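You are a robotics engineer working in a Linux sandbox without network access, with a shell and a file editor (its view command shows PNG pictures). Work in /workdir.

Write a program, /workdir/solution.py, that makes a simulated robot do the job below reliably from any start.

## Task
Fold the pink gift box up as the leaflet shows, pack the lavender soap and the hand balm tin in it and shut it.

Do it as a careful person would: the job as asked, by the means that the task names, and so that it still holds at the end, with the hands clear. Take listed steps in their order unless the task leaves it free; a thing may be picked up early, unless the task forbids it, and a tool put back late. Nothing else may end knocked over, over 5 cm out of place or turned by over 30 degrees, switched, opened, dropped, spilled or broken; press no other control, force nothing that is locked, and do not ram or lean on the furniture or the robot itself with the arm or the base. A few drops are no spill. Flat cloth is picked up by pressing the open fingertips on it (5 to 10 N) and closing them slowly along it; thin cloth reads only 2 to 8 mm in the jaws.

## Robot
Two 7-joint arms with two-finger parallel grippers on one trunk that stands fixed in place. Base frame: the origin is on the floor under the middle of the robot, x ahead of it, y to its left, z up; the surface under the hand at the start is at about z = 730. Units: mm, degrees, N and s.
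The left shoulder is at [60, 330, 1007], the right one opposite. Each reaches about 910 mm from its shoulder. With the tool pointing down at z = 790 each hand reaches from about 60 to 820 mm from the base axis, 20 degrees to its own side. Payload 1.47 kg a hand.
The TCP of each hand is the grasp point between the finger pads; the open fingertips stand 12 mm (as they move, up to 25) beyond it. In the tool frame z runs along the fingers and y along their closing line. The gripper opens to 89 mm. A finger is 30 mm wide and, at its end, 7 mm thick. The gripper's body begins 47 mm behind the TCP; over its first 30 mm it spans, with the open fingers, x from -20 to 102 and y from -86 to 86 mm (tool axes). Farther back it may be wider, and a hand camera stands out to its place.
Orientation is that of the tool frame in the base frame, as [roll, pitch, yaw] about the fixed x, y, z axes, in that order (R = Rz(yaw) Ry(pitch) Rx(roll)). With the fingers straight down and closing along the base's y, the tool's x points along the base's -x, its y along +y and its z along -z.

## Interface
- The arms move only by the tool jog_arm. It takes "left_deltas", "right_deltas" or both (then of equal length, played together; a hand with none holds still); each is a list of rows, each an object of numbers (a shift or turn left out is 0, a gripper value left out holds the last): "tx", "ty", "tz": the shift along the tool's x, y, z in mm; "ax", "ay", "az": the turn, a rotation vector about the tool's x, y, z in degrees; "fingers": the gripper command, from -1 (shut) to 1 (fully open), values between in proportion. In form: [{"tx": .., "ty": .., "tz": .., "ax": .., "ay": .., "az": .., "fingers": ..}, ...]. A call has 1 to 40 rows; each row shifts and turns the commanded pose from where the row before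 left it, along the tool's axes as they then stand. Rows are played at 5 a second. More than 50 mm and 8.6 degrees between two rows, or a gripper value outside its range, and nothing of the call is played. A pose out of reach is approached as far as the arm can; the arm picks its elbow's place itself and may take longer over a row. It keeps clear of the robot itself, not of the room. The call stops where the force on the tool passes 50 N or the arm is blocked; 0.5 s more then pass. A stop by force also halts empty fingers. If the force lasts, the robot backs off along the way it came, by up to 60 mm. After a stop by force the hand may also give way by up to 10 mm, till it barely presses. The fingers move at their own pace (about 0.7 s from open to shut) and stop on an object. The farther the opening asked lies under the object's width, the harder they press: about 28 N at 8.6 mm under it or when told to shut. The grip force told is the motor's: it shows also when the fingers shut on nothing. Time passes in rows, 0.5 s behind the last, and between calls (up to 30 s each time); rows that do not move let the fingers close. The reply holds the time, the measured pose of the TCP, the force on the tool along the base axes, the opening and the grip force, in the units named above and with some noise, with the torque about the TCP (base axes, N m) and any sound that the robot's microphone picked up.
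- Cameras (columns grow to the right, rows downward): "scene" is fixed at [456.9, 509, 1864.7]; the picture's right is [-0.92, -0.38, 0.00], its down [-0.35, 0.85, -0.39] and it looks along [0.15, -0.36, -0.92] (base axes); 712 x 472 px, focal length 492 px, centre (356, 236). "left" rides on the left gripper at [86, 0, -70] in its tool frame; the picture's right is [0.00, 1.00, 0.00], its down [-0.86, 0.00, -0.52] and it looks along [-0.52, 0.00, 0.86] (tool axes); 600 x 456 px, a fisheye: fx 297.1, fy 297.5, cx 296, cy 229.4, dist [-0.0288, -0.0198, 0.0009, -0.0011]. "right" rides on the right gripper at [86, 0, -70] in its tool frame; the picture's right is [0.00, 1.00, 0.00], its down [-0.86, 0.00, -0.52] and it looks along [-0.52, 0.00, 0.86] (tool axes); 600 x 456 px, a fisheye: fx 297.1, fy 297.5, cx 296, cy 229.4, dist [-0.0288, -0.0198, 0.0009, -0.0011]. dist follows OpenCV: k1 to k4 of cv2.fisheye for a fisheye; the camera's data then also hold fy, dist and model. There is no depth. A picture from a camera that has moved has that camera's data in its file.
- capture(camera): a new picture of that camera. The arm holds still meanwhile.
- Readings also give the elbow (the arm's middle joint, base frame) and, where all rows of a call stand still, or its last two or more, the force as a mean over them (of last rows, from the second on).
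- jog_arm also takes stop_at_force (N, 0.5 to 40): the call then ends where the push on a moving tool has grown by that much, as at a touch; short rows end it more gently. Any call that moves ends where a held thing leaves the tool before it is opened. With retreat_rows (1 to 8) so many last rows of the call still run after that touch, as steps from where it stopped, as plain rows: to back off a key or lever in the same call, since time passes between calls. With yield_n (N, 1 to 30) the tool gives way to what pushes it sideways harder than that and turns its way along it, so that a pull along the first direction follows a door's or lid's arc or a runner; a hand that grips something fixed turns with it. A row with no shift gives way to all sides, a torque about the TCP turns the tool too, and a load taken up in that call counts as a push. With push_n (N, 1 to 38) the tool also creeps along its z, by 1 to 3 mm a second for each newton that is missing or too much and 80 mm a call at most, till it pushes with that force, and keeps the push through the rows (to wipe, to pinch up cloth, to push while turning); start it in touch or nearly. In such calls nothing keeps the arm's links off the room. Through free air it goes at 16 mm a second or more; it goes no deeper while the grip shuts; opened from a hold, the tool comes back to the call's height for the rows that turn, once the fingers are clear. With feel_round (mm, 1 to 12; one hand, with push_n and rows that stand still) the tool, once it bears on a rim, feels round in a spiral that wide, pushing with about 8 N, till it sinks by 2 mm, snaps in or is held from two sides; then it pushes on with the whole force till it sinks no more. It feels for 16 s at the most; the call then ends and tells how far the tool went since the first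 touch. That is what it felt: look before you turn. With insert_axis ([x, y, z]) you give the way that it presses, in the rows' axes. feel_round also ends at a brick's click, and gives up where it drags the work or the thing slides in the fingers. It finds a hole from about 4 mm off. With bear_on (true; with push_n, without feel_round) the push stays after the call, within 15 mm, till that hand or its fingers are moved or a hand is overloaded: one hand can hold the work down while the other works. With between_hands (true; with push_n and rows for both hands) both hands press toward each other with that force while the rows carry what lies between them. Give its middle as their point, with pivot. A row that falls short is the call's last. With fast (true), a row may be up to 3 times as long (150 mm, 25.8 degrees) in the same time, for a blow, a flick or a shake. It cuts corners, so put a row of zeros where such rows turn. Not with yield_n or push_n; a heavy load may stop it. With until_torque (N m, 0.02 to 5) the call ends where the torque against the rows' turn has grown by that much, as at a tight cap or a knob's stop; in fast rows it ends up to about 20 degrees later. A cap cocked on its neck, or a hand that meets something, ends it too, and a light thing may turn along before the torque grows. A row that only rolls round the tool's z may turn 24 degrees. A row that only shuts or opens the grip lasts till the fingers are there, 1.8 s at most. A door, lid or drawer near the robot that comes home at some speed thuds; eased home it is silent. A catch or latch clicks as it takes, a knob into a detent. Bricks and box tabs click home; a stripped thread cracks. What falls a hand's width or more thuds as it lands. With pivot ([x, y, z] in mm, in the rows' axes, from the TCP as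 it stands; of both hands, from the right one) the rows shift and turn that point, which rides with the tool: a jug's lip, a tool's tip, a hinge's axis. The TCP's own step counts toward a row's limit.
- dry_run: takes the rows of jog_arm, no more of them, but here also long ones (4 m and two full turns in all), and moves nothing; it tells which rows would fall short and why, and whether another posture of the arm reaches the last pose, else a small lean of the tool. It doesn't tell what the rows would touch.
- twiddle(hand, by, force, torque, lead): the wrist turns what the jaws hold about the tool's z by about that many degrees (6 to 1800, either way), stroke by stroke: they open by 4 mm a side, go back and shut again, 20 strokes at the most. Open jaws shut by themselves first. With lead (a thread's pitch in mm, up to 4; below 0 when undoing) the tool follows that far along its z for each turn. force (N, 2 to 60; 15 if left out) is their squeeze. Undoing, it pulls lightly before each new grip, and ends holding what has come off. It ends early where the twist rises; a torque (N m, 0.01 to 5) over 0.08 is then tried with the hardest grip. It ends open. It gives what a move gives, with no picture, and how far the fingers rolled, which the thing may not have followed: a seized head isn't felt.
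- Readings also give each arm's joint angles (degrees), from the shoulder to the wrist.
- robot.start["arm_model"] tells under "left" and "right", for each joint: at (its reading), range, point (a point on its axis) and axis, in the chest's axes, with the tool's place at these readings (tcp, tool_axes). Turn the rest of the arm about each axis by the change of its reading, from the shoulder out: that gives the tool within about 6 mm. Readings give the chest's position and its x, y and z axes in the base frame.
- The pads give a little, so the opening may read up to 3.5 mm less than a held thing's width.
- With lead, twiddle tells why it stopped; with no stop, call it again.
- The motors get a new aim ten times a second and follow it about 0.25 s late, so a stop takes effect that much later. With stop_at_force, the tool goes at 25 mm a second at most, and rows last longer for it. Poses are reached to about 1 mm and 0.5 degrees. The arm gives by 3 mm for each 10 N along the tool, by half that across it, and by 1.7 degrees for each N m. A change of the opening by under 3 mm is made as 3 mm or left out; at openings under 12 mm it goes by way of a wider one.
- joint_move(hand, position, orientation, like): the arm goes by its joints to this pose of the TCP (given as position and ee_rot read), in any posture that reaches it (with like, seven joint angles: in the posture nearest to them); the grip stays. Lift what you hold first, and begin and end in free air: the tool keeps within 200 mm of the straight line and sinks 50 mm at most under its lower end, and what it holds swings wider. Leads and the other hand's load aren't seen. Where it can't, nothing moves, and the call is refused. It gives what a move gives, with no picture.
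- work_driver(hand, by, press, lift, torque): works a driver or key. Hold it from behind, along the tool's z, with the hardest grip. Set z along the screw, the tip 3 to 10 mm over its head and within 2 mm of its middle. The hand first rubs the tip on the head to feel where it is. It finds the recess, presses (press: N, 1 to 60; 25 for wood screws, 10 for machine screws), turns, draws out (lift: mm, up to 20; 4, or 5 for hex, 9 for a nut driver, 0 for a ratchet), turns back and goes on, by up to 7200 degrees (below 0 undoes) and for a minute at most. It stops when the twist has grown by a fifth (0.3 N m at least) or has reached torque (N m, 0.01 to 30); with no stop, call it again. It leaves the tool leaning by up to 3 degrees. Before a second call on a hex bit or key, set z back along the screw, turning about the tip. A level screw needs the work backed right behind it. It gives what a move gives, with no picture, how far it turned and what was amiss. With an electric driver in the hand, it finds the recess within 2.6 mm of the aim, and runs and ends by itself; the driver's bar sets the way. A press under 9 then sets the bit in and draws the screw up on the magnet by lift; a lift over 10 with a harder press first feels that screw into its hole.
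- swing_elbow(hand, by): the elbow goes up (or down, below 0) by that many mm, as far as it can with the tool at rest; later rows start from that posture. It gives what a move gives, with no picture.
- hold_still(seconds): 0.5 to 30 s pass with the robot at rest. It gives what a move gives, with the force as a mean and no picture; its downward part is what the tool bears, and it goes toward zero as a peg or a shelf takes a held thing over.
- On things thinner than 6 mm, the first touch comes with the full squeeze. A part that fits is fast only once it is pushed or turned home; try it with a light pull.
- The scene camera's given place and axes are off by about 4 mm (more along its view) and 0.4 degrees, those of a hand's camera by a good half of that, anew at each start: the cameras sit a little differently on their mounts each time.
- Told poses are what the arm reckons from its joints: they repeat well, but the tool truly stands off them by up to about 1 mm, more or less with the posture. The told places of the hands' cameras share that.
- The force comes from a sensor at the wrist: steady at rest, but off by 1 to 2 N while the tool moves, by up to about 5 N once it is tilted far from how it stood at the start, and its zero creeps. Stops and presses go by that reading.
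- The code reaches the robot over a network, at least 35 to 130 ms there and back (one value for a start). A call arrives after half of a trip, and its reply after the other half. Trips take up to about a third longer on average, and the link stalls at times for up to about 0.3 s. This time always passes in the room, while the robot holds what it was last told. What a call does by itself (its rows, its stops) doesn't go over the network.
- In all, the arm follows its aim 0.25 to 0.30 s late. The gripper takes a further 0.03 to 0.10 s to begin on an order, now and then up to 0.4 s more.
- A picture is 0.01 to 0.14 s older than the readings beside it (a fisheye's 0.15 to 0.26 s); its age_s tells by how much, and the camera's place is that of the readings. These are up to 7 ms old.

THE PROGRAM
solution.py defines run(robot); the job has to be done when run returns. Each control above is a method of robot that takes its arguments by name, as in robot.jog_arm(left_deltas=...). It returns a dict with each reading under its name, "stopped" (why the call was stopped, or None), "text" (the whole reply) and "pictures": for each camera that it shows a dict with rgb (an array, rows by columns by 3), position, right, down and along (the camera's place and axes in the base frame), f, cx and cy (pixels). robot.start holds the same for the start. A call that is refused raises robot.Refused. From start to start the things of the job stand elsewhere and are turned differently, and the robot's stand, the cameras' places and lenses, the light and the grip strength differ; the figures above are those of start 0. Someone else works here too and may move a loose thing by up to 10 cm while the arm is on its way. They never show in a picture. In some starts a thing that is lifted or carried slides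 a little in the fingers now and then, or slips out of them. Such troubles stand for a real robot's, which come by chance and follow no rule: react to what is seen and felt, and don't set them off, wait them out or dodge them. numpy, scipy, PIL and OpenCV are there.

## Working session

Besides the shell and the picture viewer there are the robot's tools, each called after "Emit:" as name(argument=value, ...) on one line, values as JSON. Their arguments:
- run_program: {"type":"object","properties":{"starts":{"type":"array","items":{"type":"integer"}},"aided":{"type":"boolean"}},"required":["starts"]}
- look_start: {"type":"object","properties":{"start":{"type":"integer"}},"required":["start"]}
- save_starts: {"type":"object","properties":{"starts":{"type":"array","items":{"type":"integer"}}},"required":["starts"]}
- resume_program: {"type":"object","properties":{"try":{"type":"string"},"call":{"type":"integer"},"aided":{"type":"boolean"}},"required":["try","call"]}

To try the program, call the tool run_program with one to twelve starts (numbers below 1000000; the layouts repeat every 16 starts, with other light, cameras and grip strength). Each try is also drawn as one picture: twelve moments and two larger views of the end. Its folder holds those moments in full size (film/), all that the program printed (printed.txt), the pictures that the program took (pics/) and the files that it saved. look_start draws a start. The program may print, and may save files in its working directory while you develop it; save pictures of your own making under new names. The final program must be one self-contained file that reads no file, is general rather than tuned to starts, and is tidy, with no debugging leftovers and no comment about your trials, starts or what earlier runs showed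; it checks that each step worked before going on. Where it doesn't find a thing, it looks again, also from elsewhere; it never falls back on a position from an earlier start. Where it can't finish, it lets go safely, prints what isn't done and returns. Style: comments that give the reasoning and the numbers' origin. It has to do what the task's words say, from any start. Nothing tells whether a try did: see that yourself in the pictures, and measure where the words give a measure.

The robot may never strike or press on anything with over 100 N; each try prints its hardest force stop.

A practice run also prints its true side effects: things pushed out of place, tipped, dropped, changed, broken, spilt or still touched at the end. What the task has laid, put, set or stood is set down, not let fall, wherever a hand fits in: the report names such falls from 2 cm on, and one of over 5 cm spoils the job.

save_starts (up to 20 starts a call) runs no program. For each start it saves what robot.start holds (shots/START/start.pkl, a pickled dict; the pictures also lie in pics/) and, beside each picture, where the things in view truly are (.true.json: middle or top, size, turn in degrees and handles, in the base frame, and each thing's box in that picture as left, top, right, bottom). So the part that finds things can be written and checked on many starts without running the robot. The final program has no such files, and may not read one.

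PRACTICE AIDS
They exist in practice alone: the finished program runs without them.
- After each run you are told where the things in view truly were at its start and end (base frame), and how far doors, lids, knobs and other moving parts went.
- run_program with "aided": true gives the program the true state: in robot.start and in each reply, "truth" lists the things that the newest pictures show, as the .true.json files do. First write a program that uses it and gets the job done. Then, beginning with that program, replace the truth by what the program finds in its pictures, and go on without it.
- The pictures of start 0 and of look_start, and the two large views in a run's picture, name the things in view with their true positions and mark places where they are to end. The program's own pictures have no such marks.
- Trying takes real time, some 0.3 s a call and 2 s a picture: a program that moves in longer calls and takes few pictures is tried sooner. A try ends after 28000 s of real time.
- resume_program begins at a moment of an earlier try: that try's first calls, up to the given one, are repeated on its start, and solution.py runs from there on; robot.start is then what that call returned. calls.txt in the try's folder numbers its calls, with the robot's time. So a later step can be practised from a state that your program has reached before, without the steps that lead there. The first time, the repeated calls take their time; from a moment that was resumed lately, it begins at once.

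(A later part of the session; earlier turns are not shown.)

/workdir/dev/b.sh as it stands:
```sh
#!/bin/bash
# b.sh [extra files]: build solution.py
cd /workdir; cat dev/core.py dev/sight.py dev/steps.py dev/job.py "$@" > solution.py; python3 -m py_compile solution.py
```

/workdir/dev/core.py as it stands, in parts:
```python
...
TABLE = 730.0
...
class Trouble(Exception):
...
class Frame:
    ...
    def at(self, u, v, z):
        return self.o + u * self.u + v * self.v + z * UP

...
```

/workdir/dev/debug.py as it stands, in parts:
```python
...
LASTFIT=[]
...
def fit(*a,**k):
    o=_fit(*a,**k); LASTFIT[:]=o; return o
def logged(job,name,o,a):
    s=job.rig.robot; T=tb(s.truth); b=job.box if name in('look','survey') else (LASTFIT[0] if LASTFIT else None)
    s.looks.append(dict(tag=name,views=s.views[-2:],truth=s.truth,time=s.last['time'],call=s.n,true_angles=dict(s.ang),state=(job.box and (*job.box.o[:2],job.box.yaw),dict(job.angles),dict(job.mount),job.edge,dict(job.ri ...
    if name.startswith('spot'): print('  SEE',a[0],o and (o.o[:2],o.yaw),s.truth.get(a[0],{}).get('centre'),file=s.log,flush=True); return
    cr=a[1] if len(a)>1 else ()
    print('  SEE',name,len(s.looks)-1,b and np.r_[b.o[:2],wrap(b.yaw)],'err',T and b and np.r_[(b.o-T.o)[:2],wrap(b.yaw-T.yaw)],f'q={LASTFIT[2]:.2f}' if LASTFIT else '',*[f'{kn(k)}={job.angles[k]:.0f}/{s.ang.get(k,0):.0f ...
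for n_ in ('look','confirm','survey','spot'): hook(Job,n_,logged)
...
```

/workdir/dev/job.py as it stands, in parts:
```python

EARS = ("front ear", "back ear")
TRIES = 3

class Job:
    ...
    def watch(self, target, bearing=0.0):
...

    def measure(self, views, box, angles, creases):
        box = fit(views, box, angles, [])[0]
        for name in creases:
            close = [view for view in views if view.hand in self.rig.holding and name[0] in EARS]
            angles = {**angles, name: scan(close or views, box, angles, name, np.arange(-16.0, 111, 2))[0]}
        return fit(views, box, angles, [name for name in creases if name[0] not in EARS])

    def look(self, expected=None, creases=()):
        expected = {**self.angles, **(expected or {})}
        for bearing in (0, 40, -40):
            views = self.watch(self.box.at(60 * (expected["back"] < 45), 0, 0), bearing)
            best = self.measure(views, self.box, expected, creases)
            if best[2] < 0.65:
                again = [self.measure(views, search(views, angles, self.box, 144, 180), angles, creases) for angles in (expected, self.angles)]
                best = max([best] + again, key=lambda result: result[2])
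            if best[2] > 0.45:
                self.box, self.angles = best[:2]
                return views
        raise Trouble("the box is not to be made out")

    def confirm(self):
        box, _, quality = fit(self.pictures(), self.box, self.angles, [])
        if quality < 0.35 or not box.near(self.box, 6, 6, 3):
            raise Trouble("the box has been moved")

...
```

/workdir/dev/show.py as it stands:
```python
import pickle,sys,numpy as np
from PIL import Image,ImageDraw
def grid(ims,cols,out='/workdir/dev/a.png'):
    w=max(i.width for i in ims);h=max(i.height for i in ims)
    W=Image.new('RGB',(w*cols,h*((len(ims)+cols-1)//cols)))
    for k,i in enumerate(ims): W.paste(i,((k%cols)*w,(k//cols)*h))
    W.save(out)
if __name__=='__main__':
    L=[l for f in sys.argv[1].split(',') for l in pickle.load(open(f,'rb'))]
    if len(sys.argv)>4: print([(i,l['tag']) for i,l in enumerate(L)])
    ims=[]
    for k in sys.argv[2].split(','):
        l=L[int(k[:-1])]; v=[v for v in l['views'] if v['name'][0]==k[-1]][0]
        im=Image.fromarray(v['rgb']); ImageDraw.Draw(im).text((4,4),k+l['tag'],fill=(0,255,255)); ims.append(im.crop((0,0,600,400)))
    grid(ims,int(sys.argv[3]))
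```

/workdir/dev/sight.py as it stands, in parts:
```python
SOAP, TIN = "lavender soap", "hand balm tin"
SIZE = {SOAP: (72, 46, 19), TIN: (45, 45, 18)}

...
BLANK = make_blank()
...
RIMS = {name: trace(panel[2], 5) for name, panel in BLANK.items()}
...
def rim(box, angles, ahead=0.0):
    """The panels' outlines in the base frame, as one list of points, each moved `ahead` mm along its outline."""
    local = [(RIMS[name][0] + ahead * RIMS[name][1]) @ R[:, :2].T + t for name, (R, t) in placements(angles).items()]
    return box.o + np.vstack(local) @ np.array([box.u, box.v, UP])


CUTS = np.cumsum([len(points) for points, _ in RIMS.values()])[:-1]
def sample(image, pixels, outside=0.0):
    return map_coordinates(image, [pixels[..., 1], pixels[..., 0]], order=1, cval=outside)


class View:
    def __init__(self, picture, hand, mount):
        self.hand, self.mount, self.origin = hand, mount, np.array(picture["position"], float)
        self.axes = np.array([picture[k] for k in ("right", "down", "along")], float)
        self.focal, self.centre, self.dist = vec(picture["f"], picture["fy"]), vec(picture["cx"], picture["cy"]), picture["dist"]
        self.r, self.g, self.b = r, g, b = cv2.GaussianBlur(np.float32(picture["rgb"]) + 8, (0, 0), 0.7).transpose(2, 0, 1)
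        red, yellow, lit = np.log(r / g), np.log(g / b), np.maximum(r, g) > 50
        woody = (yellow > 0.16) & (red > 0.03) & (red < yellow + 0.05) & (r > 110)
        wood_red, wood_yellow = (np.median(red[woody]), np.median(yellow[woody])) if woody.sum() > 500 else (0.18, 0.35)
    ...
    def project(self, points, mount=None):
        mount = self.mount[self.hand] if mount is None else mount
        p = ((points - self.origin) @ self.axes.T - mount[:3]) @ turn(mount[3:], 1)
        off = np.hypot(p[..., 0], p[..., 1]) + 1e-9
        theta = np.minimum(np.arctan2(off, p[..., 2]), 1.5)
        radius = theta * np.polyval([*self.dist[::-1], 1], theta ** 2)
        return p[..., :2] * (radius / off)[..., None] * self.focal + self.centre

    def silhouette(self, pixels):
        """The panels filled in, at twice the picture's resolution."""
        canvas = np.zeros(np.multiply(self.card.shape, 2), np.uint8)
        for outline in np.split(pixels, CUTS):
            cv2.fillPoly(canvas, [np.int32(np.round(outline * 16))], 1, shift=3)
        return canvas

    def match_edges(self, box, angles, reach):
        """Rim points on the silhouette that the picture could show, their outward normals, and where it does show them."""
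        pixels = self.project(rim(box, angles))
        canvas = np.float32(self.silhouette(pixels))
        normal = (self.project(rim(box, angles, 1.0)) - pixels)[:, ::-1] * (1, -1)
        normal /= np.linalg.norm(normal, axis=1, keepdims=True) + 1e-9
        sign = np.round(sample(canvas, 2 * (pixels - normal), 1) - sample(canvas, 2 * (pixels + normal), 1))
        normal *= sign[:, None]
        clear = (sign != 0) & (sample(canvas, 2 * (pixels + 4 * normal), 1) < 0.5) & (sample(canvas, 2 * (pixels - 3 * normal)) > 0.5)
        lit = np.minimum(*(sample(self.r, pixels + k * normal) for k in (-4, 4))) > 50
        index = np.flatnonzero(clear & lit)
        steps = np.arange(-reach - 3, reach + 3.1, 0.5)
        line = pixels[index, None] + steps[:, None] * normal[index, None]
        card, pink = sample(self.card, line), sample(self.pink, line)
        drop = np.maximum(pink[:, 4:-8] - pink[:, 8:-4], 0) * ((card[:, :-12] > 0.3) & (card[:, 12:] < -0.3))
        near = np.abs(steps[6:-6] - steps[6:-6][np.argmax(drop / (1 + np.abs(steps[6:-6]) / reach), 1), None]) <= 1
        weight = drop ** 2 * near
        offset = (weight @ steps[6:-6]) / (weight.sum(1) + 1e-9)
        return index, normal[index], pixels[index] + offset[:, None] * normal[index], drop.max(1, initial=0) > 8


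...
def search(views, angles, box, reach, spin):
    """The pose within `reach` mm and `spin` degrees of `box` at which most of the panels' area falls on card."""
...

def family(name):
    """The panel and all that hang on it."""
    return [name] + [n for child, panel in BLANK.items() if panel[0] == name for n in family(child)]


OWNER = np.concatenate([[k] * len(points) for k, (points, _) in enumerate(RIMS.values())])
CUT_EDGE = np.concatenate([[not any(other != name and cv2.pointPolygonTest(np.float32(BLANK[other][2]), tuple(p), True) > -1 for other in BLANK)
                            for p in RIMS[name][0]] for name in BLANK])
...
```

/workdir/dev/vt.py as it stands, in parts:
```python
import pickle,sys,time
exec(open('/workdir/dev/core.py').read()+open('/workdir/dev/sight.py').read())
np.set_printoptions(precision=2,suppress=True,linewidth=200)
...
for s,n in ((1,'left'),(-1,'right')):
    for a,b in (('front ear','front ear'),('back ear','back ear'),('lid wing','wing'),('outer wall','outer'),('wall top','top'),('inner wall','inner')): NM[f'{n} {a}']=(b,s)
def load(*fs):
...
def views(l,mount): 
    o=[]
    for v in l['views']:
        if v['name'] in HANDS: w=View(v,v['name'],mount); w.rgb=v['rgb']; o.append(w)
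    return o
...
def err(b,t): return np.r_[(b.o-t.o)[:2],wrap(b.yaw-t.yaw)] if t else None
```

View /workdir/dev/a.png

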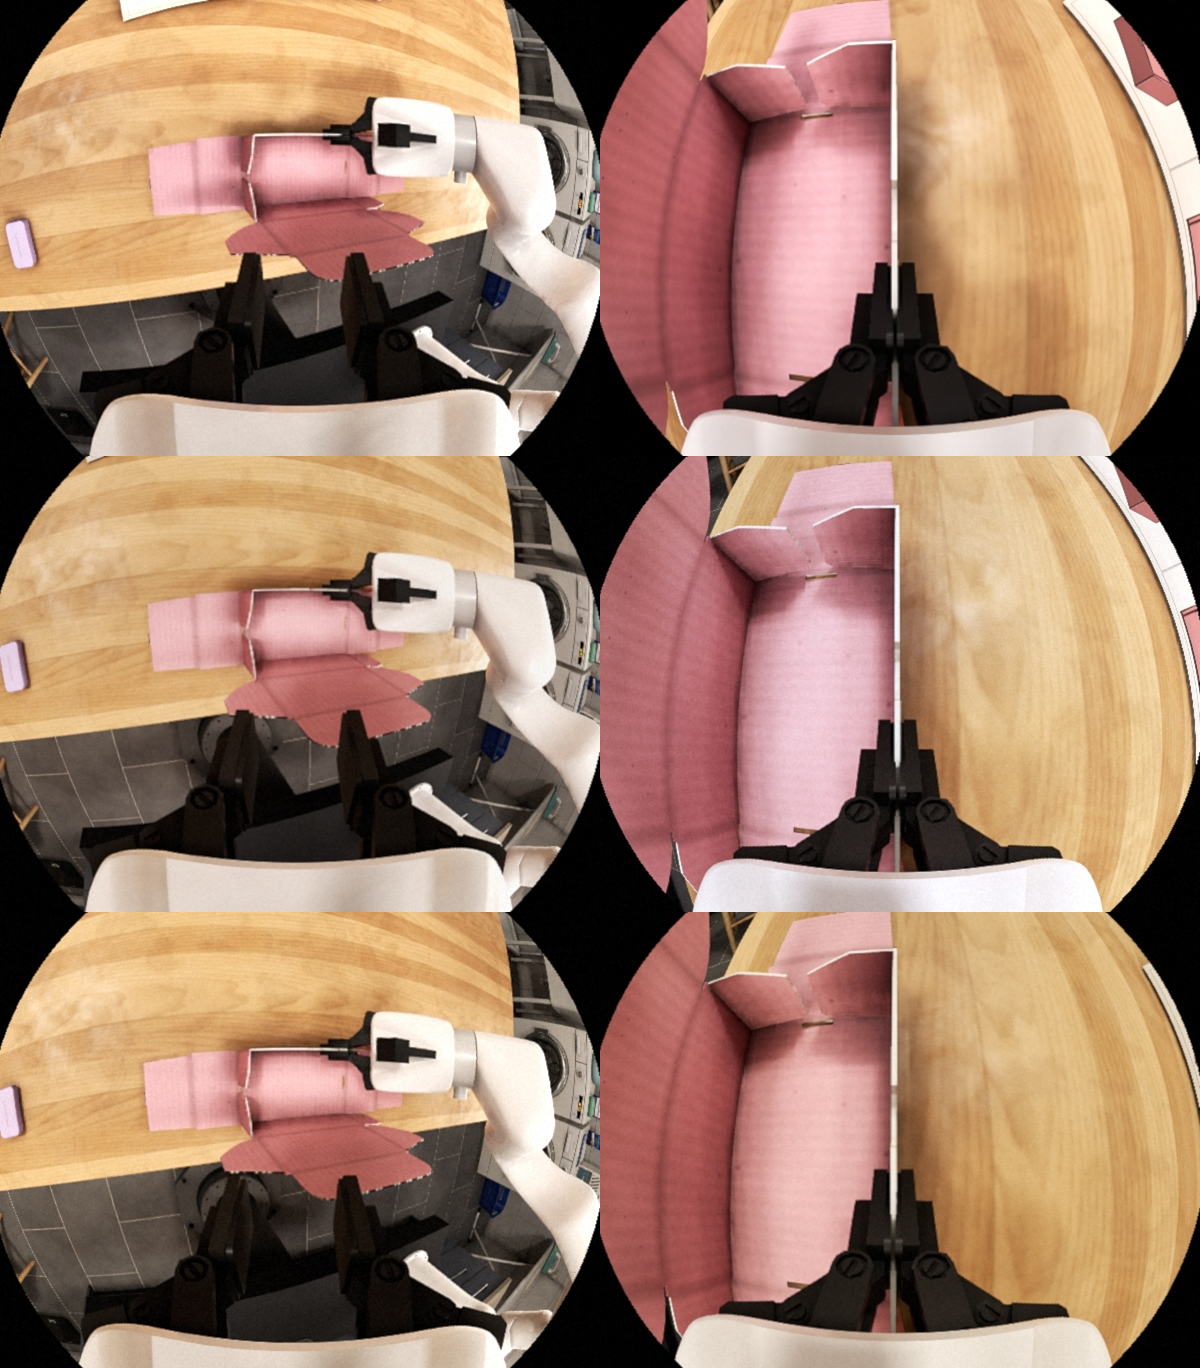

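```bash
cd /workdir && cat > dev/t3.py <<'E'
from vt import *
def scan2(views, box, angles, name, tries):
    chosen = CUT_EDGE & np.isin(OWNER, [list(BLANK).index(n) for n in family(name)])
    scores = []
    for angle in tries:
        bent = {**angles, name: angle}
        points, ahead = rim(box, bent)[chosen], rim(box, bent, 1.0)[chosen]
        score = 0
        for view in views:
            pixels = view.project(points)
            normal = (view.project(ahead) - pixels)[:, ::-1] * (1, -1)
            normal /= np.linalg.norm(normal, axis=1, keepdims=True) + 1e-9
            line = pixels + np.arange(-5, 6)[:, None, None] * normal
            w = np.log(sample(np.minimum(view.b,view.g), line, 1)+1)
            ridge = w[4:7].max(0) - np.maximum(w[:4].min(0), w[7:].min(0))
            card = sample(view.card, line[[0,-1]]).max(0) > 0
            score += np.mean(np.clip(ridge,0, 0.3) / 0.3 * card) / len(views)
        scores.append(score)
    return tries[np.argmax(scores)], scores
if __name__=='__main__':
  for s,k in ((2,23),(2,24),(7,22),(7,23),(12,20),(12,21)):
    L=pickle.load(open(f'/workdir/runs/047_start{s}/looks.pkl','rb')); l=L[k]
    b,ang,m,e,hold=l['state']; vs=views(l,m); box=Frame(*b)
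    ta={**dict.fromkeys(ang,0.0),**l['true_angles']}
    print(s,hold,{k:round(v) for k,v in ta.items() if abs(v)>1})
    for v in vs:
        for n in (('front ear',-1),('back ear',-1)):
            t=np.arange(-16.,111,6); a,sc=scan2([v],box,ta,n,t); print(v.hand[0],n[0][0],a,*np.round(np.array(sc)*100).astype(int))
E
cd dev && python3 t3.py
```

```text
2 {'right': 'front wall'} {'front': 87, 'back': 87, ('front ear', 1): -8, ('back ear', 1): -1, ('front ear', -1): -8, ('back ear', -1): -1}
l f -10.0 31 63 41 12 10 5 4 4 4 1 3 3 4 3 3 2 1 1 1 2 2 3
l b -4.0 13 24 37 26 8 3 1 0 1 1 1 1 3 4 6 6 2 1 1 3 6 5
r f -4.0 5 23 44 44 12 4 2 2 2 2 1 1 2 2 2 1 1 1 0 0 2 2
r b 2.0 16 22 26 29 23 18 8 4 5 5 3 1 2 3 5 2 3 2 1 0 2 3
2 {'right': 'front wall'} {'front': 87, 'back': 87, ('front ear', 1): -8, ('back ear', 1): -1, ('front ear', -1): 85, ('back ear', -1): 86}
l f 86.0 0 1 2 5 16 14 9 6 5 2 1 0 0 1 5 8 14 35 32 19 20 12
l b 86.0 3 6 11 26 32 16 10 11 6 6 4 2 0 1 3 13 26 35 34 14 18 17
r f 2.0 0 0 8 43 10 5 5 2 2 2 1 2 2 2 2 3 14 34 13 8 5 3
r b 86.0 4 2 4 1 3 4 4 3 1 1 1 1 4 5 3 4 10 34 15 5 4 2
7 {'right': 'front wall'} {'front': 88, 'back': 87, ('front ear', 1): -9, ('back ear', 1): -9, ('front ear', -1): -9, ('back ear', -1): -9}
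l f -10.0 42 67 31 12 5 4 4 3 1 1 1 2 3 3 3 1 1 1 1 1 3 3
l b -10.0 24 37 24 8 5 3 2 0 1 2 3 5 4 3 3 6 3 2 2 4 7 5
r f -4.0 13 35 41 29 6 1 1 2 3 2 2 2 3 3 2 2 2 1 0 1 3 3
r b -4.0 15 24 28 18 14 9 4 5 6 5 4 4 3 5 5 4 3 1 0 1 2 3
7 {'right': 'front wall'} {'front': 88, 'back': 84, ('front ear', 1): -9, ('back ear', 1): -9, ('front ear', -1): 84, ('back ear', -1): 87}
l f 86.0 0 0 0 0 4 11 9 6 5 3 2 1 0 4 5 9 17 34 30 18 17 12
l b 92.0 0 0 2 10 13 8 6 5 5 6 4 1 0 1 4 13 22 35 35 11 16 12
r f 2.0 4 5 12 38 8 5 2 3 2 3 2 2 3 2 6 6 10 29 18 11 6 6
r b 86.0 4 4 4 5 1 2 3 1 1 2 2 2 2 1 4 5 5 33 22 7 3 3
12 {'right': 'front wall'} {'front': 87, 'back': 86, ('front ear', 1): -13, ('back ear', 1): -7, ('front ear', -1): -13, ('back ear', -1): -7}
l f -10.0 21 50 36 15 8 8 5 4 5 5 4 3 4 5 3 1 1 1 1 2 4 4
l b -10.0 33 38 13 5 3 1 1 1 2 2 3 3 3 3 4 4 3 4 2 2 4 4
r f 2.0 4 30 21 50 20 10 5 5 4 2 1 2 2 3 2 2 1 1 0 1 1 1
r b -10.0 15 18 16 12 11 7 5 7 5 0 1 1 2 2 2 3 3 4 1 0 3 3
12 {'right': 'front wall'} {'front': 87, 'back': 87, ('front ear', 1): -13, ('back ear', 1): -7, ('front ear', -1): 87, ('back ear', -1): 87}
l f 92.0 0 0 0 0 6 11 8 6 4 3 3 2 1 0 4 4 10 29 36 24 17 16
l b 86.0 10 7 5 10 15 11 8 6 5 5 5 3 1 0 2 8 18 36 35 15 18 12
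r f 2.0 0 0 0 42 17 9 5 6 5 2 3 4 5 2 1 3 3 13 19 14 9 5
r b 92.0 8 8 2 4 4 2 1 2 2 2 2 2 1 2 2 4 2 18 28 11 10 10
```

```bash
cd /workdir/dev && python3 -c "
from vt import *
L=load('looks0a.pkl','looks0b.pkl')
for i,l in enumerate(L): print(i,l['tag'],[v['name'][0] for v in l['views']],{(k if isinstance(k,str) else ''.join(w[0] for w in k[0].split())+'+-'[k[1]<0]):round(v) for k,v in l['angles'].items() if abs(v)>15})
" | tr -d "'" | cut -c1-220
```

```text
0 survey [l, r, s] {}
1 cal [l, r, s] {}
2 cal [l, r, s] {}
3 prepick [l] {}
4 picked [l] {}
5 prepick [r] {}
6 picked [r] {}
7 flat [l, r, s] {}
8 flat [l, r, s] {}
9 flat [l, r, s] {}
10 front [l, r, s] {front: 89}
11 turned [l, r, s] {front: 89}
12 back [l, r, s] {front: 89, back: 88}
13 held [l, r, s] {front: 88, back: 87}
14 ears1 [l, r, s] {front: 88, back: 88, fe-: 86}
15 held [l, r, s] {front: 88, back: 88, fe-: 86}
16 ears2 [l, r, s] {front: 88, back: 88, fe+: 85, fe-: 86}
17 side1 [l, r, s] {front: 88, back: 80, fe+: 85, t+: 21, fe-: 85}
18 held [l, r, s] {front: 88, back: 80, fe+: 85, t+: 21, fe-: 85}
19 side2 [l, r, s] {front: 88, back: 64, fe+: 85, t+: 21, fe-: 86, t-: 21}
20 ears1 [l, r, s] {front: 88, back: 86, fe-: 86, be-: 87}
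21 held [l, r, s] {front: 88, back: 86, fe-: 86, be-: 87}
22 ears2 [l, r, s] {front: 88, back: 87, fe+: 84, be+: 88, fe-: 86, be-: 87}
23 side1 [l, r, s] {front: 88, back: 87, fe+: 89, be+: 89, o+: 90, t+: 84, i+: 95, fe-: 85, be-: 87}
24 held [l, r, s] {front: 88, back: 87, fe+: 89, be+: 89, o+: 90, t+: 84, i+: 95, fe-: 85, be-: 87}
25 side2 [l, r, s] {front: 88, back: 87, fe+: 89, be+: 89, o+: 90, t+: 85, i+: 94, fe-: 85, be-: 89, o-: 90, t-: 82, i-: 97}
26 rigid [l, r, s] {front: 89, back: 89, fe+: 89, be+: 89, o+: 90, t+: 88, i+: 91, fe-: 89, be-: 89, o-: 90, t-: 88, i-: 92}
27 prepick [l] {front: 89, back: 89, fe+: 89, be+: 89, o+: 90, t+: 88, i+: 91, fe-: 89, be-: 89, o-: 90, t-: 88, i-: 92}
28 picked [l] {front: 89, back: 89, fe+: 89, be+: 89, o+: 90, t+: 88, i+: 91, fe-: 89, be-: 89, o-: 90, t-: 88, i-: 92}
29 rigid [l, r, s] {front: 89, back: 89, fe+: 89, be+: 89, o+: 90, t+: 88, i+: 91, fe-: 89, be-: 89, o-: 90, t-: 88, i-: 92}
30 prepick [r] {front: 89, back: 89, fe+: 89, be+: 89, o+: 90, t+: 88, i+: 91, fe-: 89, be-: 89, o-: 90, t-: 88, i-: 92}
31 picked [r] {front: 89, back: 89, fe+: 89, be+: 89, o+: 90, t+: 88, i+: 91, fe-: 89, be-: 89, o-: 90, t-: 88, i-: 92}
32 packed [l, r, s] {front: 89, back: 89, fe+: 89, be+: 89, o+: 90, t+: 88, i+: 91, fe-: 89, be-: 89, o-: 90, t-: 88, i-: 92}
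33 held [l, r, s] {front: 90, back: 89, fe+: 89, be+: 89, o+: 90, t+: 88, i+: 91, fe-: 89, be-: 89, o-: 90, t-: 88, i-: 92}
34 wing1 [l, r, s] {front: 90, back: 90, tuck: 62, fe+: 90, be+: 89, o+: 90, t+: 88, i+: 91, fe-: 90, be-: 90, w-: 90, o-: 90, t-: 88, i-: 92}
35 wing2 [l, r, s] {front: 90, back: 89, tuck: 62, fe+: 90, be+: 89, w+: 88, o+: 90, t+: 88, i+: 91, fe-: 90, be-: 90, w-: 89, o-: 90, t-: 88, i-: 92}
36 shut [l, r, s] {front: 89, back: 91, lid: 91, tuck: 89, fe+: 90, be+: 89, w+: 89, o+: 90, t+: 88, i+: 91, fe-: 90, be-: 90, w-: 89, o-: 90, t-: 88, i-: 92}
```

```bash
cd /workdir && cat > dev/t3.py <<'E'
from vt import *
def scan2(views, box, angles, name, tries, zmin=25):
    chosen = CUT_EDGE & np.isin(OWNER, [list(BLANK).index(n) for n in family(name)]) & (rim(box,angles)[:,2]>TABLE+zmin)
    scores = []
    for angle in tries:
        bent = {**angles, name: angle}
        points, ahead = rim(box, bent)[chosen], rim(box, bent, 1.0)[chosen]
        score = 0
        for view in views:
            pixels = view.project(points)
            normal = (view.project(ahead) - pixels)[:, ::-1] * (1, -1)
            normal /= np.linalg.norm(normal, axis=1, keepdims=True) + 1e-9
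            line = pixels + np.arange(-5, 6)[:, None, None] * normal
            w = np.log(sample(np.minimum(view.b,view.g), line, 1)+1)
            ridge = w[4:7].max(0) - np.maximum(w[:4].min(0), w[7:].min(0))
            card = sample(view.card, line[[0,-1]]).max(0) > 0
            score += np.mean(np.clip(ridge,0, 0.3) / 0.3 * card) / len(views)
        scores.append(score)
    return tries[np.argmax(scores)], scores
def cases():
    for s,k in ((2,23),(2,24),(2,26),(7,22),(7,23),(7,25),(12,20),(12,21),(12,23)):
        L=pickle.load(open(f'/workdir/runs/047_start{s}/looks.pkl','rb')); l=L[k]
        b,ang,m,e,hold=l['state']; yield (s,k),views(l,m),Frame(*b),{**dict.fromkeys(ang,0.0),**l['true_angles']},-1
    L=load('looks0a.pkl','looks0b.pkl'); m=pickle.load(open('mount0.pkl','rb'))
    for k,side in ((13,-1),(14,-1),(15,1),(16,1),(20,-1),(21,1),(22,1)):
        vs=views(L[k],m); yield k,vs,fit(vs,L[k]['box'],L[k]['angles'],[])[0],L[k]['angles'],side
if __name__=='__main__':
  t=np.arange(-16.,111,2)
  for k,vs,box,ta,side in cases():
    o=[]
    for n in (('front ear',side),('back ear',side)):
        o.append(f'| true {ta[n]:3.0f}')
        for v in ([vs[0]],[vs[1]],vs):
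            a,sc=scan2(v,box,ta,n,t); sc=np.array(sc); o.append(f'{a:3.0f}({100*sc.max():2.0f}/{100*sc[np.abs(t-a)>25].max():2.0f})')
    print(k,*o)
E
cd dev && python3 t3.py
```

```text
(2, 23) | true  -8  -6(92/ 9)  -4(64/ 4)  -6(77/ 6) | true  -1  -2(74/10)   0(54/10)  -2(63/ 6)
(2, 24) | true  85  90(68/18)  86(61/ 4)  88(63/10) | true  86  88(68/13)  86(61/ 5)  86(63/ 7)
(2, 26) | true  90  94(67/13)  90(62/ 5)  92(63/ 7) | true  86  88(69/10)  86(61/ 1)  88(64/ 6)
(7, 22) | true  -9  -8(87/ 8)  -8(62/ 5)  -8(74/ 5) | true  -9 -10(74/ 6)  -6(56/ 8)  -8(64/ 8)
(7, 23) | true  84  88(66/11)  86(44/ 5)  88(55/ 7) | true  87  90(66/ 9)  88(63/ 2)  88(64/ 4)
(7, 25) | true  90  94(73/13)  92(45/ 4)  92(56/ 8) | true  87  90(68/ 9)  88(68/ 3)  88(67/ 5)
(12, 20) | true -13 -12(62/15)  -8(66/ 4)  -8(60/ 6) | true  -7 -10(76/ 7) -10(35/12) -10(56/ 7)
(12, 21) | true  87  92(68/11)  90(33/ 6)  90(49/ 6) | true  87  90(66/19)  90(60/ 7)  90(63/13)
(12, 23) | true  90  96(73/ 8)  94(29/ 6)  94(51/ 5) | true  87  90(66/17)  90(57/ 3)  90(61/10)
13 | true -13 -14(97/14) -12(62/ 4) -14(75/ 8) | true  -9 -10(78/ 9)   4(29/ 8) -10(51/ 8)
14 | true  86  88(66/12)  78(28/ 8)  84(45/ 6) | true   2   2(81/ 9)  -2(53/ 8)  -2(64/ 7)
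15 | true -13 -10(69/ 6) -12(81/ 8) -10(75/ 6) | true  -9 -10(70/17)  -8(60/ 3) -10(65/ 9)
16 | true  85  78(70/ 9)  84(68/13)  82(59/ 9) | true  -9 -16(71/ 8)   4(87/ 6)   2(60/ 6)
20 | true  86  90(79/14)  84(34/ 7)  88(54/10) | true  87  88(67/11)  84(19/11)  88(43/10)
21 | true -13 -10(69/ 6) -10(71/ 8) -10(70/ 6) | true  -9 -12(49/17)  -8(57/ 5)  -8(51/ 8)
22 | true  84  84(60/ 8)  80(87/18)  82(72/11) | true  88  88(62/ 8)  88(55/32)  88(58/17)
```

```bash
cd /workdir && cat > dev/t4.py <<'E'
from t3 import *
L=load('looks0a.pkl','looks0b.pkl'); m=pickle.load(open('mount0.pkl','rb'))
t=np.arange(-16.,111,2)
S=lambda s:{('outer',s):90,('top',s):86,('inner',s):94}
for k,n,ex in ((9,'front',{'front':88}),(10,'front',{}),(11,'back',{'back':88}),(12,'back',{}),(19,'back',{'back':88}),(17,('outer',1),S(1)),(22,('outer',1),S(1)),(23,('outer',1),{}),(24,('outer',-1),S(-1)),(25,('outer',-1),{}),(19,('outer',-1),S(-1)),
   (33,'tuck',{'tuck':62,('wing',-1):90}),(33,('wing',-1),{'tuck':62,('wing',-1):90}),(34,'tuck',{}),(34,('wing',-1),{}),(35,'tuck',{}),(35,('wing',1),{}),(35,'lid',{'lid':90,'tuck':89}),(36,'lid',{})):
    vs=views(L[k],m); ta=L[k]['angles']; e={**ta,**ex}; box=fit(vs,L[k]['box'],e,[])[0]
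    o=[]
    for f in (scan,scan2):
        a,sc=f(vs,box,e,n,t); sc=np.array(sc); r=fit(vs,box,{**e,n:a},[n]); o.append(f'| {a:3.0f}({100*sc.max():2.0f}/{100*sc[np.abs(t-a)>25].max():2.0f}) fit {r[1][n]:.0f} q{r[2]:.2f}')
    r=fit(vs,box,e,[n])
    print(k,n,f'true {ta[n]:.0f}',*o,f'| direct {r[1][n]:.0f} q{r[2]:.2f}')
E
cd dev && python3 t4.py; python3 show.py looks0a.pkl,looks0b.pkl 23l,23r,25l,25r,26l,26r 2
```

```text
9 front true 0 |   2(83/47) fit 1 q0.94 | -10( 9/ 5) fit 1 q0.94 | direct 60 q0.80
10 front true 89 |  88(85/29) fit 89 q0.94 |  90(74/ 3) fit 89 q0.94 | direct 89 q0.94
11 back true -0 |  -2(87/27) fit -0 q0.93 | 100( 3/ 2) fit 100 q0.50 | direct 90 q0.57
12 back true 88 |  88(80/17) fit 88 q0.77 |  88(28/ 3) fit 88 q0.77 | direct 88 q0.77
19 back true 64 |  64(83/35) fit 64 q0.92 |  66( 9/ 4) fit 64 q0.92 | direct 86 q0.62
17 ('outer', 1) true 0 |   8(77/68) fit 5 q0.76 |  96(37/20) fit 96 q0.80 | direct 91 q0.80
22 ('outer', 1) true 0 |  92(75/69) fit 98 q0.56 |  92(25/10) fit 98 q0.56 | direct 97 q0.56
23 ('outer', 1) true 90 |  90(70/46) fit 90 q0.89 |  94(26/14) fit 90 q0.89 | direct 90 q0.89
24 ('outer', -1) true 1 |  94(78/59) fit 97 q0.65 | 108(35/24) fit 108 q0.64 | direct 96 q0.65
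25 ('outer', -1) true 90 |  90(84/43) fit 89 q0.92 | 110(21/11) fit 89 q0.91 | direct 89 q0.92
19 ('outer', -1) true 0 |  12(58/57) fit 9 q0.75 | 110(25/ 3) fit 110 q0.78 | direct 91 q0.78
33 tuck true 1 |   0(39/20) fit 1 q0.70 |   2(11/ 6) fit 1 q0.70 | direct 52 q0.54
33 ('wing', -1) true 0 |   2(52/40) fit 1 q0.59 |  68(20/13) fit 68 q0.53 | direct 90 q0.52
34 tuck true 62 |  60(84/41) fit 61 q0.96 |  72( 6/ 5) fit 61 q0.95 | direct 61 q0.96
34 ('wing', -1) true 90 |  88(60/50) fit 88 q0.95 |  68(21/ 4) fit 68 q0.96 | direct 90 q0.95
35 tuck true 62 |  60(89/45) fit 62 q0.95 |  38( 6/ 5) fit 61 q0.95 | direct 62 q0.95
35 ('wing', 1) true 88 |  88(81/56) fit 91 q0.96 | 106(13/ 8) fit 94 q0.96 | direct 91 q0.96
35 lid true -1 |  86(74/61) fit 88 q0.67 |  82(29/ 9) fit 83 q0.62 | direct 88 q0.68
36 lid true 91 |  84(60/42) fit 86 q0.98 |  88(22/11) fit 86 q0.98 | direct 91 q0.99
```

View /workdir/dev/a.png

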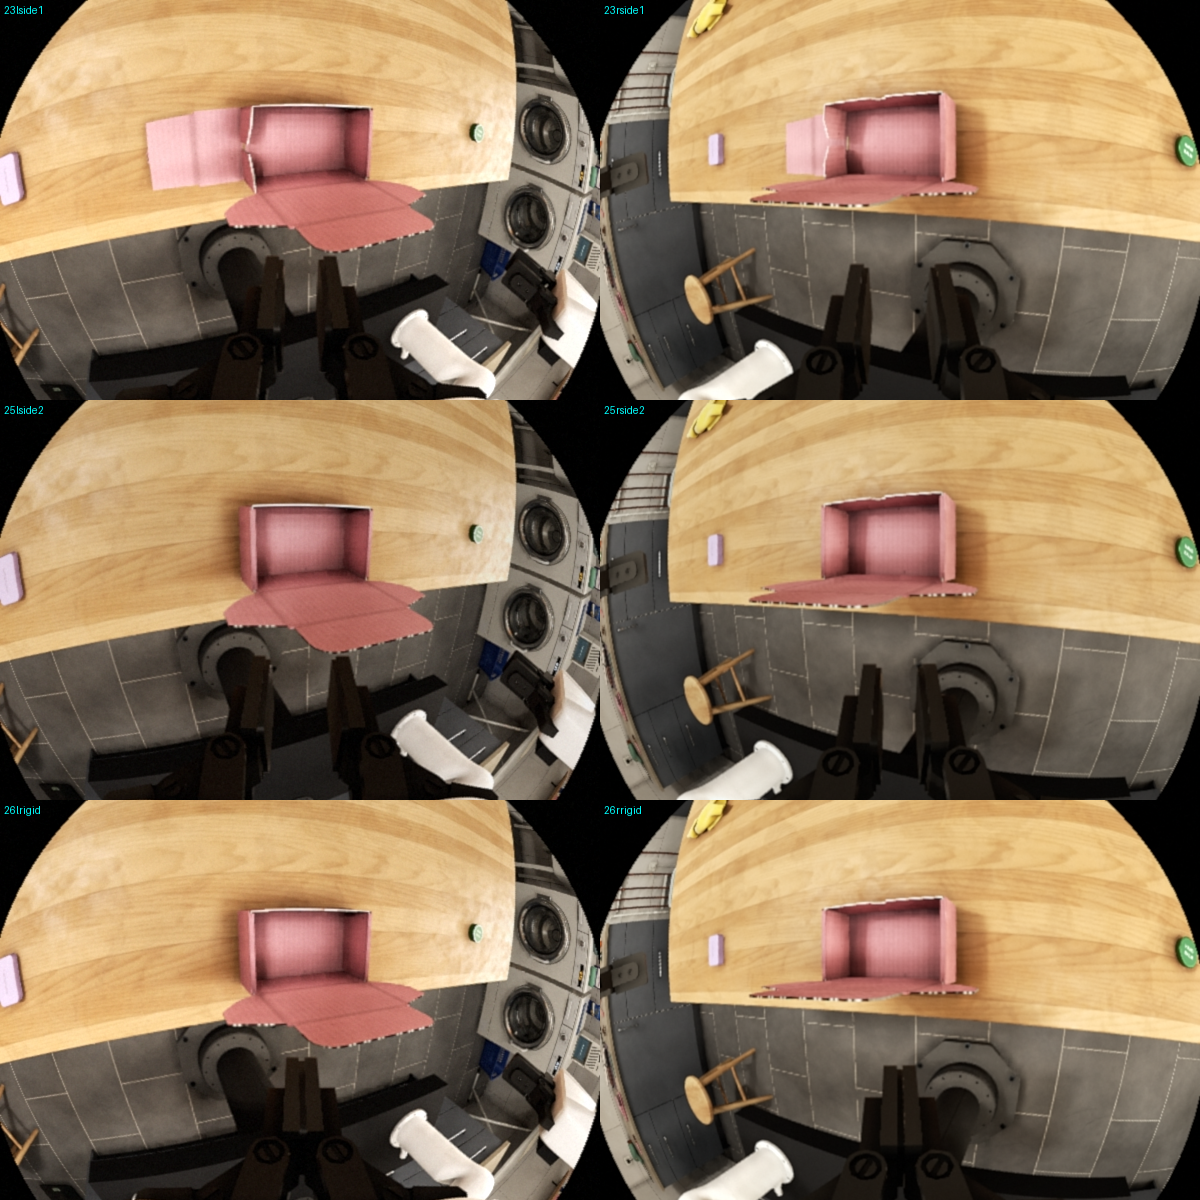

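```bash
cd /workdir && python3 - <<'E'
s=open('dev/sight.py').read()
i=s.index('def family(name):')
s=s[:i]+'''def cover(views, box, angles, _=None):
    """The card that the panels cover in the pictures, less what they cover of anything else (pixels)."""
    return sum(np.sum(view.silhouette(view.project(rim(box, angles)))[::2, ::2] * view.card) for view in views)


def white_edge(views, box, angles, ear):
    """How well the pictures show a thin white line along the upper half of an ear's cut edge."""
    points, ahead = (np.split(rim(box, angles, d), CUTS)[list(BLANK).index(ear)] for d in (0, 1))
    flat = np.abs(RIMS[ear][0])
    chosen = (flat[:, 0] > 76) & (flat[:, 1] > 85)
    score = 0
    for view in views:
        pixels = view.project(points[chosen])
        line = pixels + np.arange(-5, 6)[:, None, None] * normals(pixels, view.project(ahead[chosen]))
        white = np.log(sample(np.minimum(view.g, view.b), line) + 1)
        ridge = white[4:7].max(0) - np.maximum(white[:4].min(0), white[7:].min(0))
        score += np.mean(np.clip(ridge, 0, 0.3) * (sample(view.card, line[[0, -1]]).max(0) > 0))
    return score


def measure(views, box, angles, creases):
    """As `fit`, but each of the creases may be anywhere between hanging and overfolded."""
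    ears = [name for name in creases if name[0] in EARS]
    box = fit(views, box, angles, [])[0]
    for name in creases:
        score = white_edge if name in ears else cover
        tries = [{**angles, name: angle} for angle in (angles[name], *range(-16, 111, 2 if name in ears else 6))]
        angles = max(tries, key=lambda bent: score(views, box, bent, name))
    return fit(views, box, angles, [name for name in creases if name not in ears])
'''
s=s.replace('''        normal = (self.project(rim(box, angles, 1.0)) - pixels)[:, ::-1] * (1, -1)
        normal /= np.linalg.norm(normal, axis=1, keepdims=True) + 1e-9
''','''        normal = normals(pixels, self.project(rim(box, angles, 1.0)))
''')
s=s.replace('''class View:''','''def normals(pixels, ahead):
    normal = (ahead - pixels)[:, ::-1] * (1, -1)
    return normal / (np.linalg.norm(normal, axis=1, keepdims=True) + 1e-9)


class View:''')
s=s.replace('''SIZE = {SOAP''','''EARS = ("front ear", "back ear")
SIZE = {SOAP''')
open('dev/sight.py','w').write(s)
E
cat > dev/t4.py <<'E'
from vt import *
L=load('looks0a.pkl','looks0b.pkl'); m=pickle.load(open('mount0.pkl','rb'))
S=lambda s:{('outer',s):90,('top',s):86,('inner',s):94}
E=lambda s:{('front ear',s):86,('back ear',s):86}
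W=lambda s:{'tuck':62,('wing',s):90}
F={'front':88};B={'back':88};LD={'lid':90,'tuck':89}
for k,prev,ex,cr in ((9,9,F,['front']),(10,9,F,['front']),(11,11,B,['back']),(12,11,B,['back']),(19,11,B,['back']),(13,13,E(-1),0),(14,13,E(-1),0),(20,13,E(-1),0),(21,21,E(1),0),(22,21,E(1),0),(17,16,S(1),[('outer',1)]),(22,22,S(1),[('outer',1)]),(23,22,S(1),[('outer',1)]),(24,24,S(-1),[('outer',-1)]),(25,24,S(-1),[('outer',-1)]),(19,18,S(-1),[('outer',-1)]),
   (33,33,W(-1),0),(34,33,W(-1),0),(34,34,W(1),0),(35,34,W(1),0),(35,35,LD,['lid']),(36,35,LD,['lid'])):
    vs=views(L[k],m); ta=L[k]['angles']; p=L[prev]['angles']; cr=cr or list(ex); o=[]; t0=time.process_time()
    for a in ({**p,**ex},p):
        r=measure(vs,L[k]['box'],a,cr); o.append(f'| {[round(r[1][n]) for n in cr]} q{r[2]:.2f} c{cover(vs,*r[:2]):.0f} e{np.abs(err(r[0],L[k]["box"])).max():.1f}')
    print(k,cr[-1],[round(ta[n]) for n in cr],*o,f'{time.process_time()-t0:.1f}s')
E
cd dev; python3 t4.py
```

```text
9 front [0] | [1] q0.94 c81880 e0.2 | [1] q0.94 c81880 e0.2 0.4s
10 front [89] | [89] q0.88 c75213 e0.2 | [89] q0.87 c75233 e0.2 0.4s
11 back [0] | [0] q0.94 c73927 e0.4 | [0] q0.93 c73929 e0.4 0.4s
12 back [88] | [88] q0.73 c51102 e1.0 | [88] q0.73 c51100 e1.0 0.5s
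19 back [64] | [63] q0.75 c72236 e1.6 | [63] q0.74 c72231 e1.6 0.4s
13 ('back ear', -1) [-13, -9] | [-14, -10] q0.73 c134588 e1.2 | [-14, -10] q0.73 c134583 e1.2 1.2s
14 ('back ear', -1) [86, 2] | [86, 0] q0.72 c50652 e1.3 | [86, 0] q0.72 c50650 e1.3 1.2s
20 ('back ear', -1) [86, 87] | [88, 90] q0.85 c54319 e0.3 | [88, 88] q0.85 c54320 e0.3 1.1s
21 ('back ear', 1) [-13, -9] | [-10, -8] q0.71 c120822 e0.4 | [-10, -8] q0.71 c120828 e0.4 1.1s
22 ('back ear', 1) [84, 88] | [80, 88] q0.55 c112272 e0.3 | [80, 88] q0.55 c112285 e0.3 1.2s
17 ('outer', 1) [0] | [8] q0.49 c44050 e1.3 | [9] q0.65 c49321 e0.9 0.4s
22 ('outer', 1) [0] | [21] q0.54 c107345 e0.6 | [0] q0.71 c113632 e0.5 0.4s
23 ('outer', 1) [90] | [90] q0.88 c43589 e0.3 | [111] q0.87 c43559 e0.4 0.4s
24 ('outer', -1) [1] | [18] q0.64 c122156 e1.5 | [0] q0.82 c128369 e1.5 0.4s
25 ('outer', -1) [90] | [89] q0.93 c35116 e1.0 | [109] q0.87 c35081 e1.0 0.3s
19 ('outer', -1) [0] | [10] q0.45 c52947 e0.7 | [10] q0.59 c58008 e1.0 0.4s
33 ('wing', -1) [1, 0] | [1, 1] q0.78 c101508 e1.8 | [1, 1] q0.78 c101508 e1.8 0.5s
34 ('wing', -1) [62, 90] | [60, 90] q0.95 c25299 e0.2 | [60, 47] q0.94 c25311 e0.2 0.5s
34 ('wing', 1) [62, 1] | [61, 3] q0.97 c25391 e0.2 | [61, 3] q0.97 c25392 e0.2 0.5s
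35 ('wing', 1) [62, 88] | [60, 91] q0.81 c26813 e1.3 | [60, 91] q0.81 c26813 e1.3 0.4s
35 lid [-1] | [-2] q0.92 c26413 e0.8 | [-2] q0.96 c27055 e0.7 0.3s
36 lid [91] | [88] q0.96 c20908 e0.9 | [110] q0.95 c20906 e0.9 0.4s
```

```bash
cd /workdir && python3 - <<'E'
s=open('dev/job.py').read()
a=s.index('    def measure(self'); b=s.index('    def confirm(self')
s=s[:a]+'''    def look(self, expected=None, creases=()):
        guesses = [{**self.angles, **expected}, self.angles] if expected else [self.angles]
        for bearing in (0, 40, -40):
            views = self.watch(self.box.at(60 * (guesses[0]["back"] < 45), 0, 0), bearing)
            found = [measure(views, self.box, angles, creases) for angles in guesses]
            if not self.rig.holding and max(quality for *_, quality in found) < 0.65:
                found += [measure(views, search(views, angles, self.box, 144, 180), angles, creases) for angles in guesses]
            covers = np.array([cover(views, box, angles) for box, angles, _ in found])
            box, angles, self.quality = found[np.argmax(covers > covers.max() - 300)]
            if self.quality > 0.45:
                self.box, self.angles = box, angles
                return views
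        raise Trouble("the box is not to be made out")

'''+s[b:]
s=s.replace('''EARS = ("front ear", "back ear")
''','')
open('dev/job.py','w').write(s)
s=open('dev/debug.py').read()
s=s.replace("f'q={LASTFIT[2]:.2f}' if LASTFIT else ''","f'q={job.quality if name==\"look\" else LASTFIT[2]:.2f}' if LASTFIT else ''")
open('dev/debug.py','w').write(s)
E
dev/b.sh dev/debug.py
```

```text
(no output)
```

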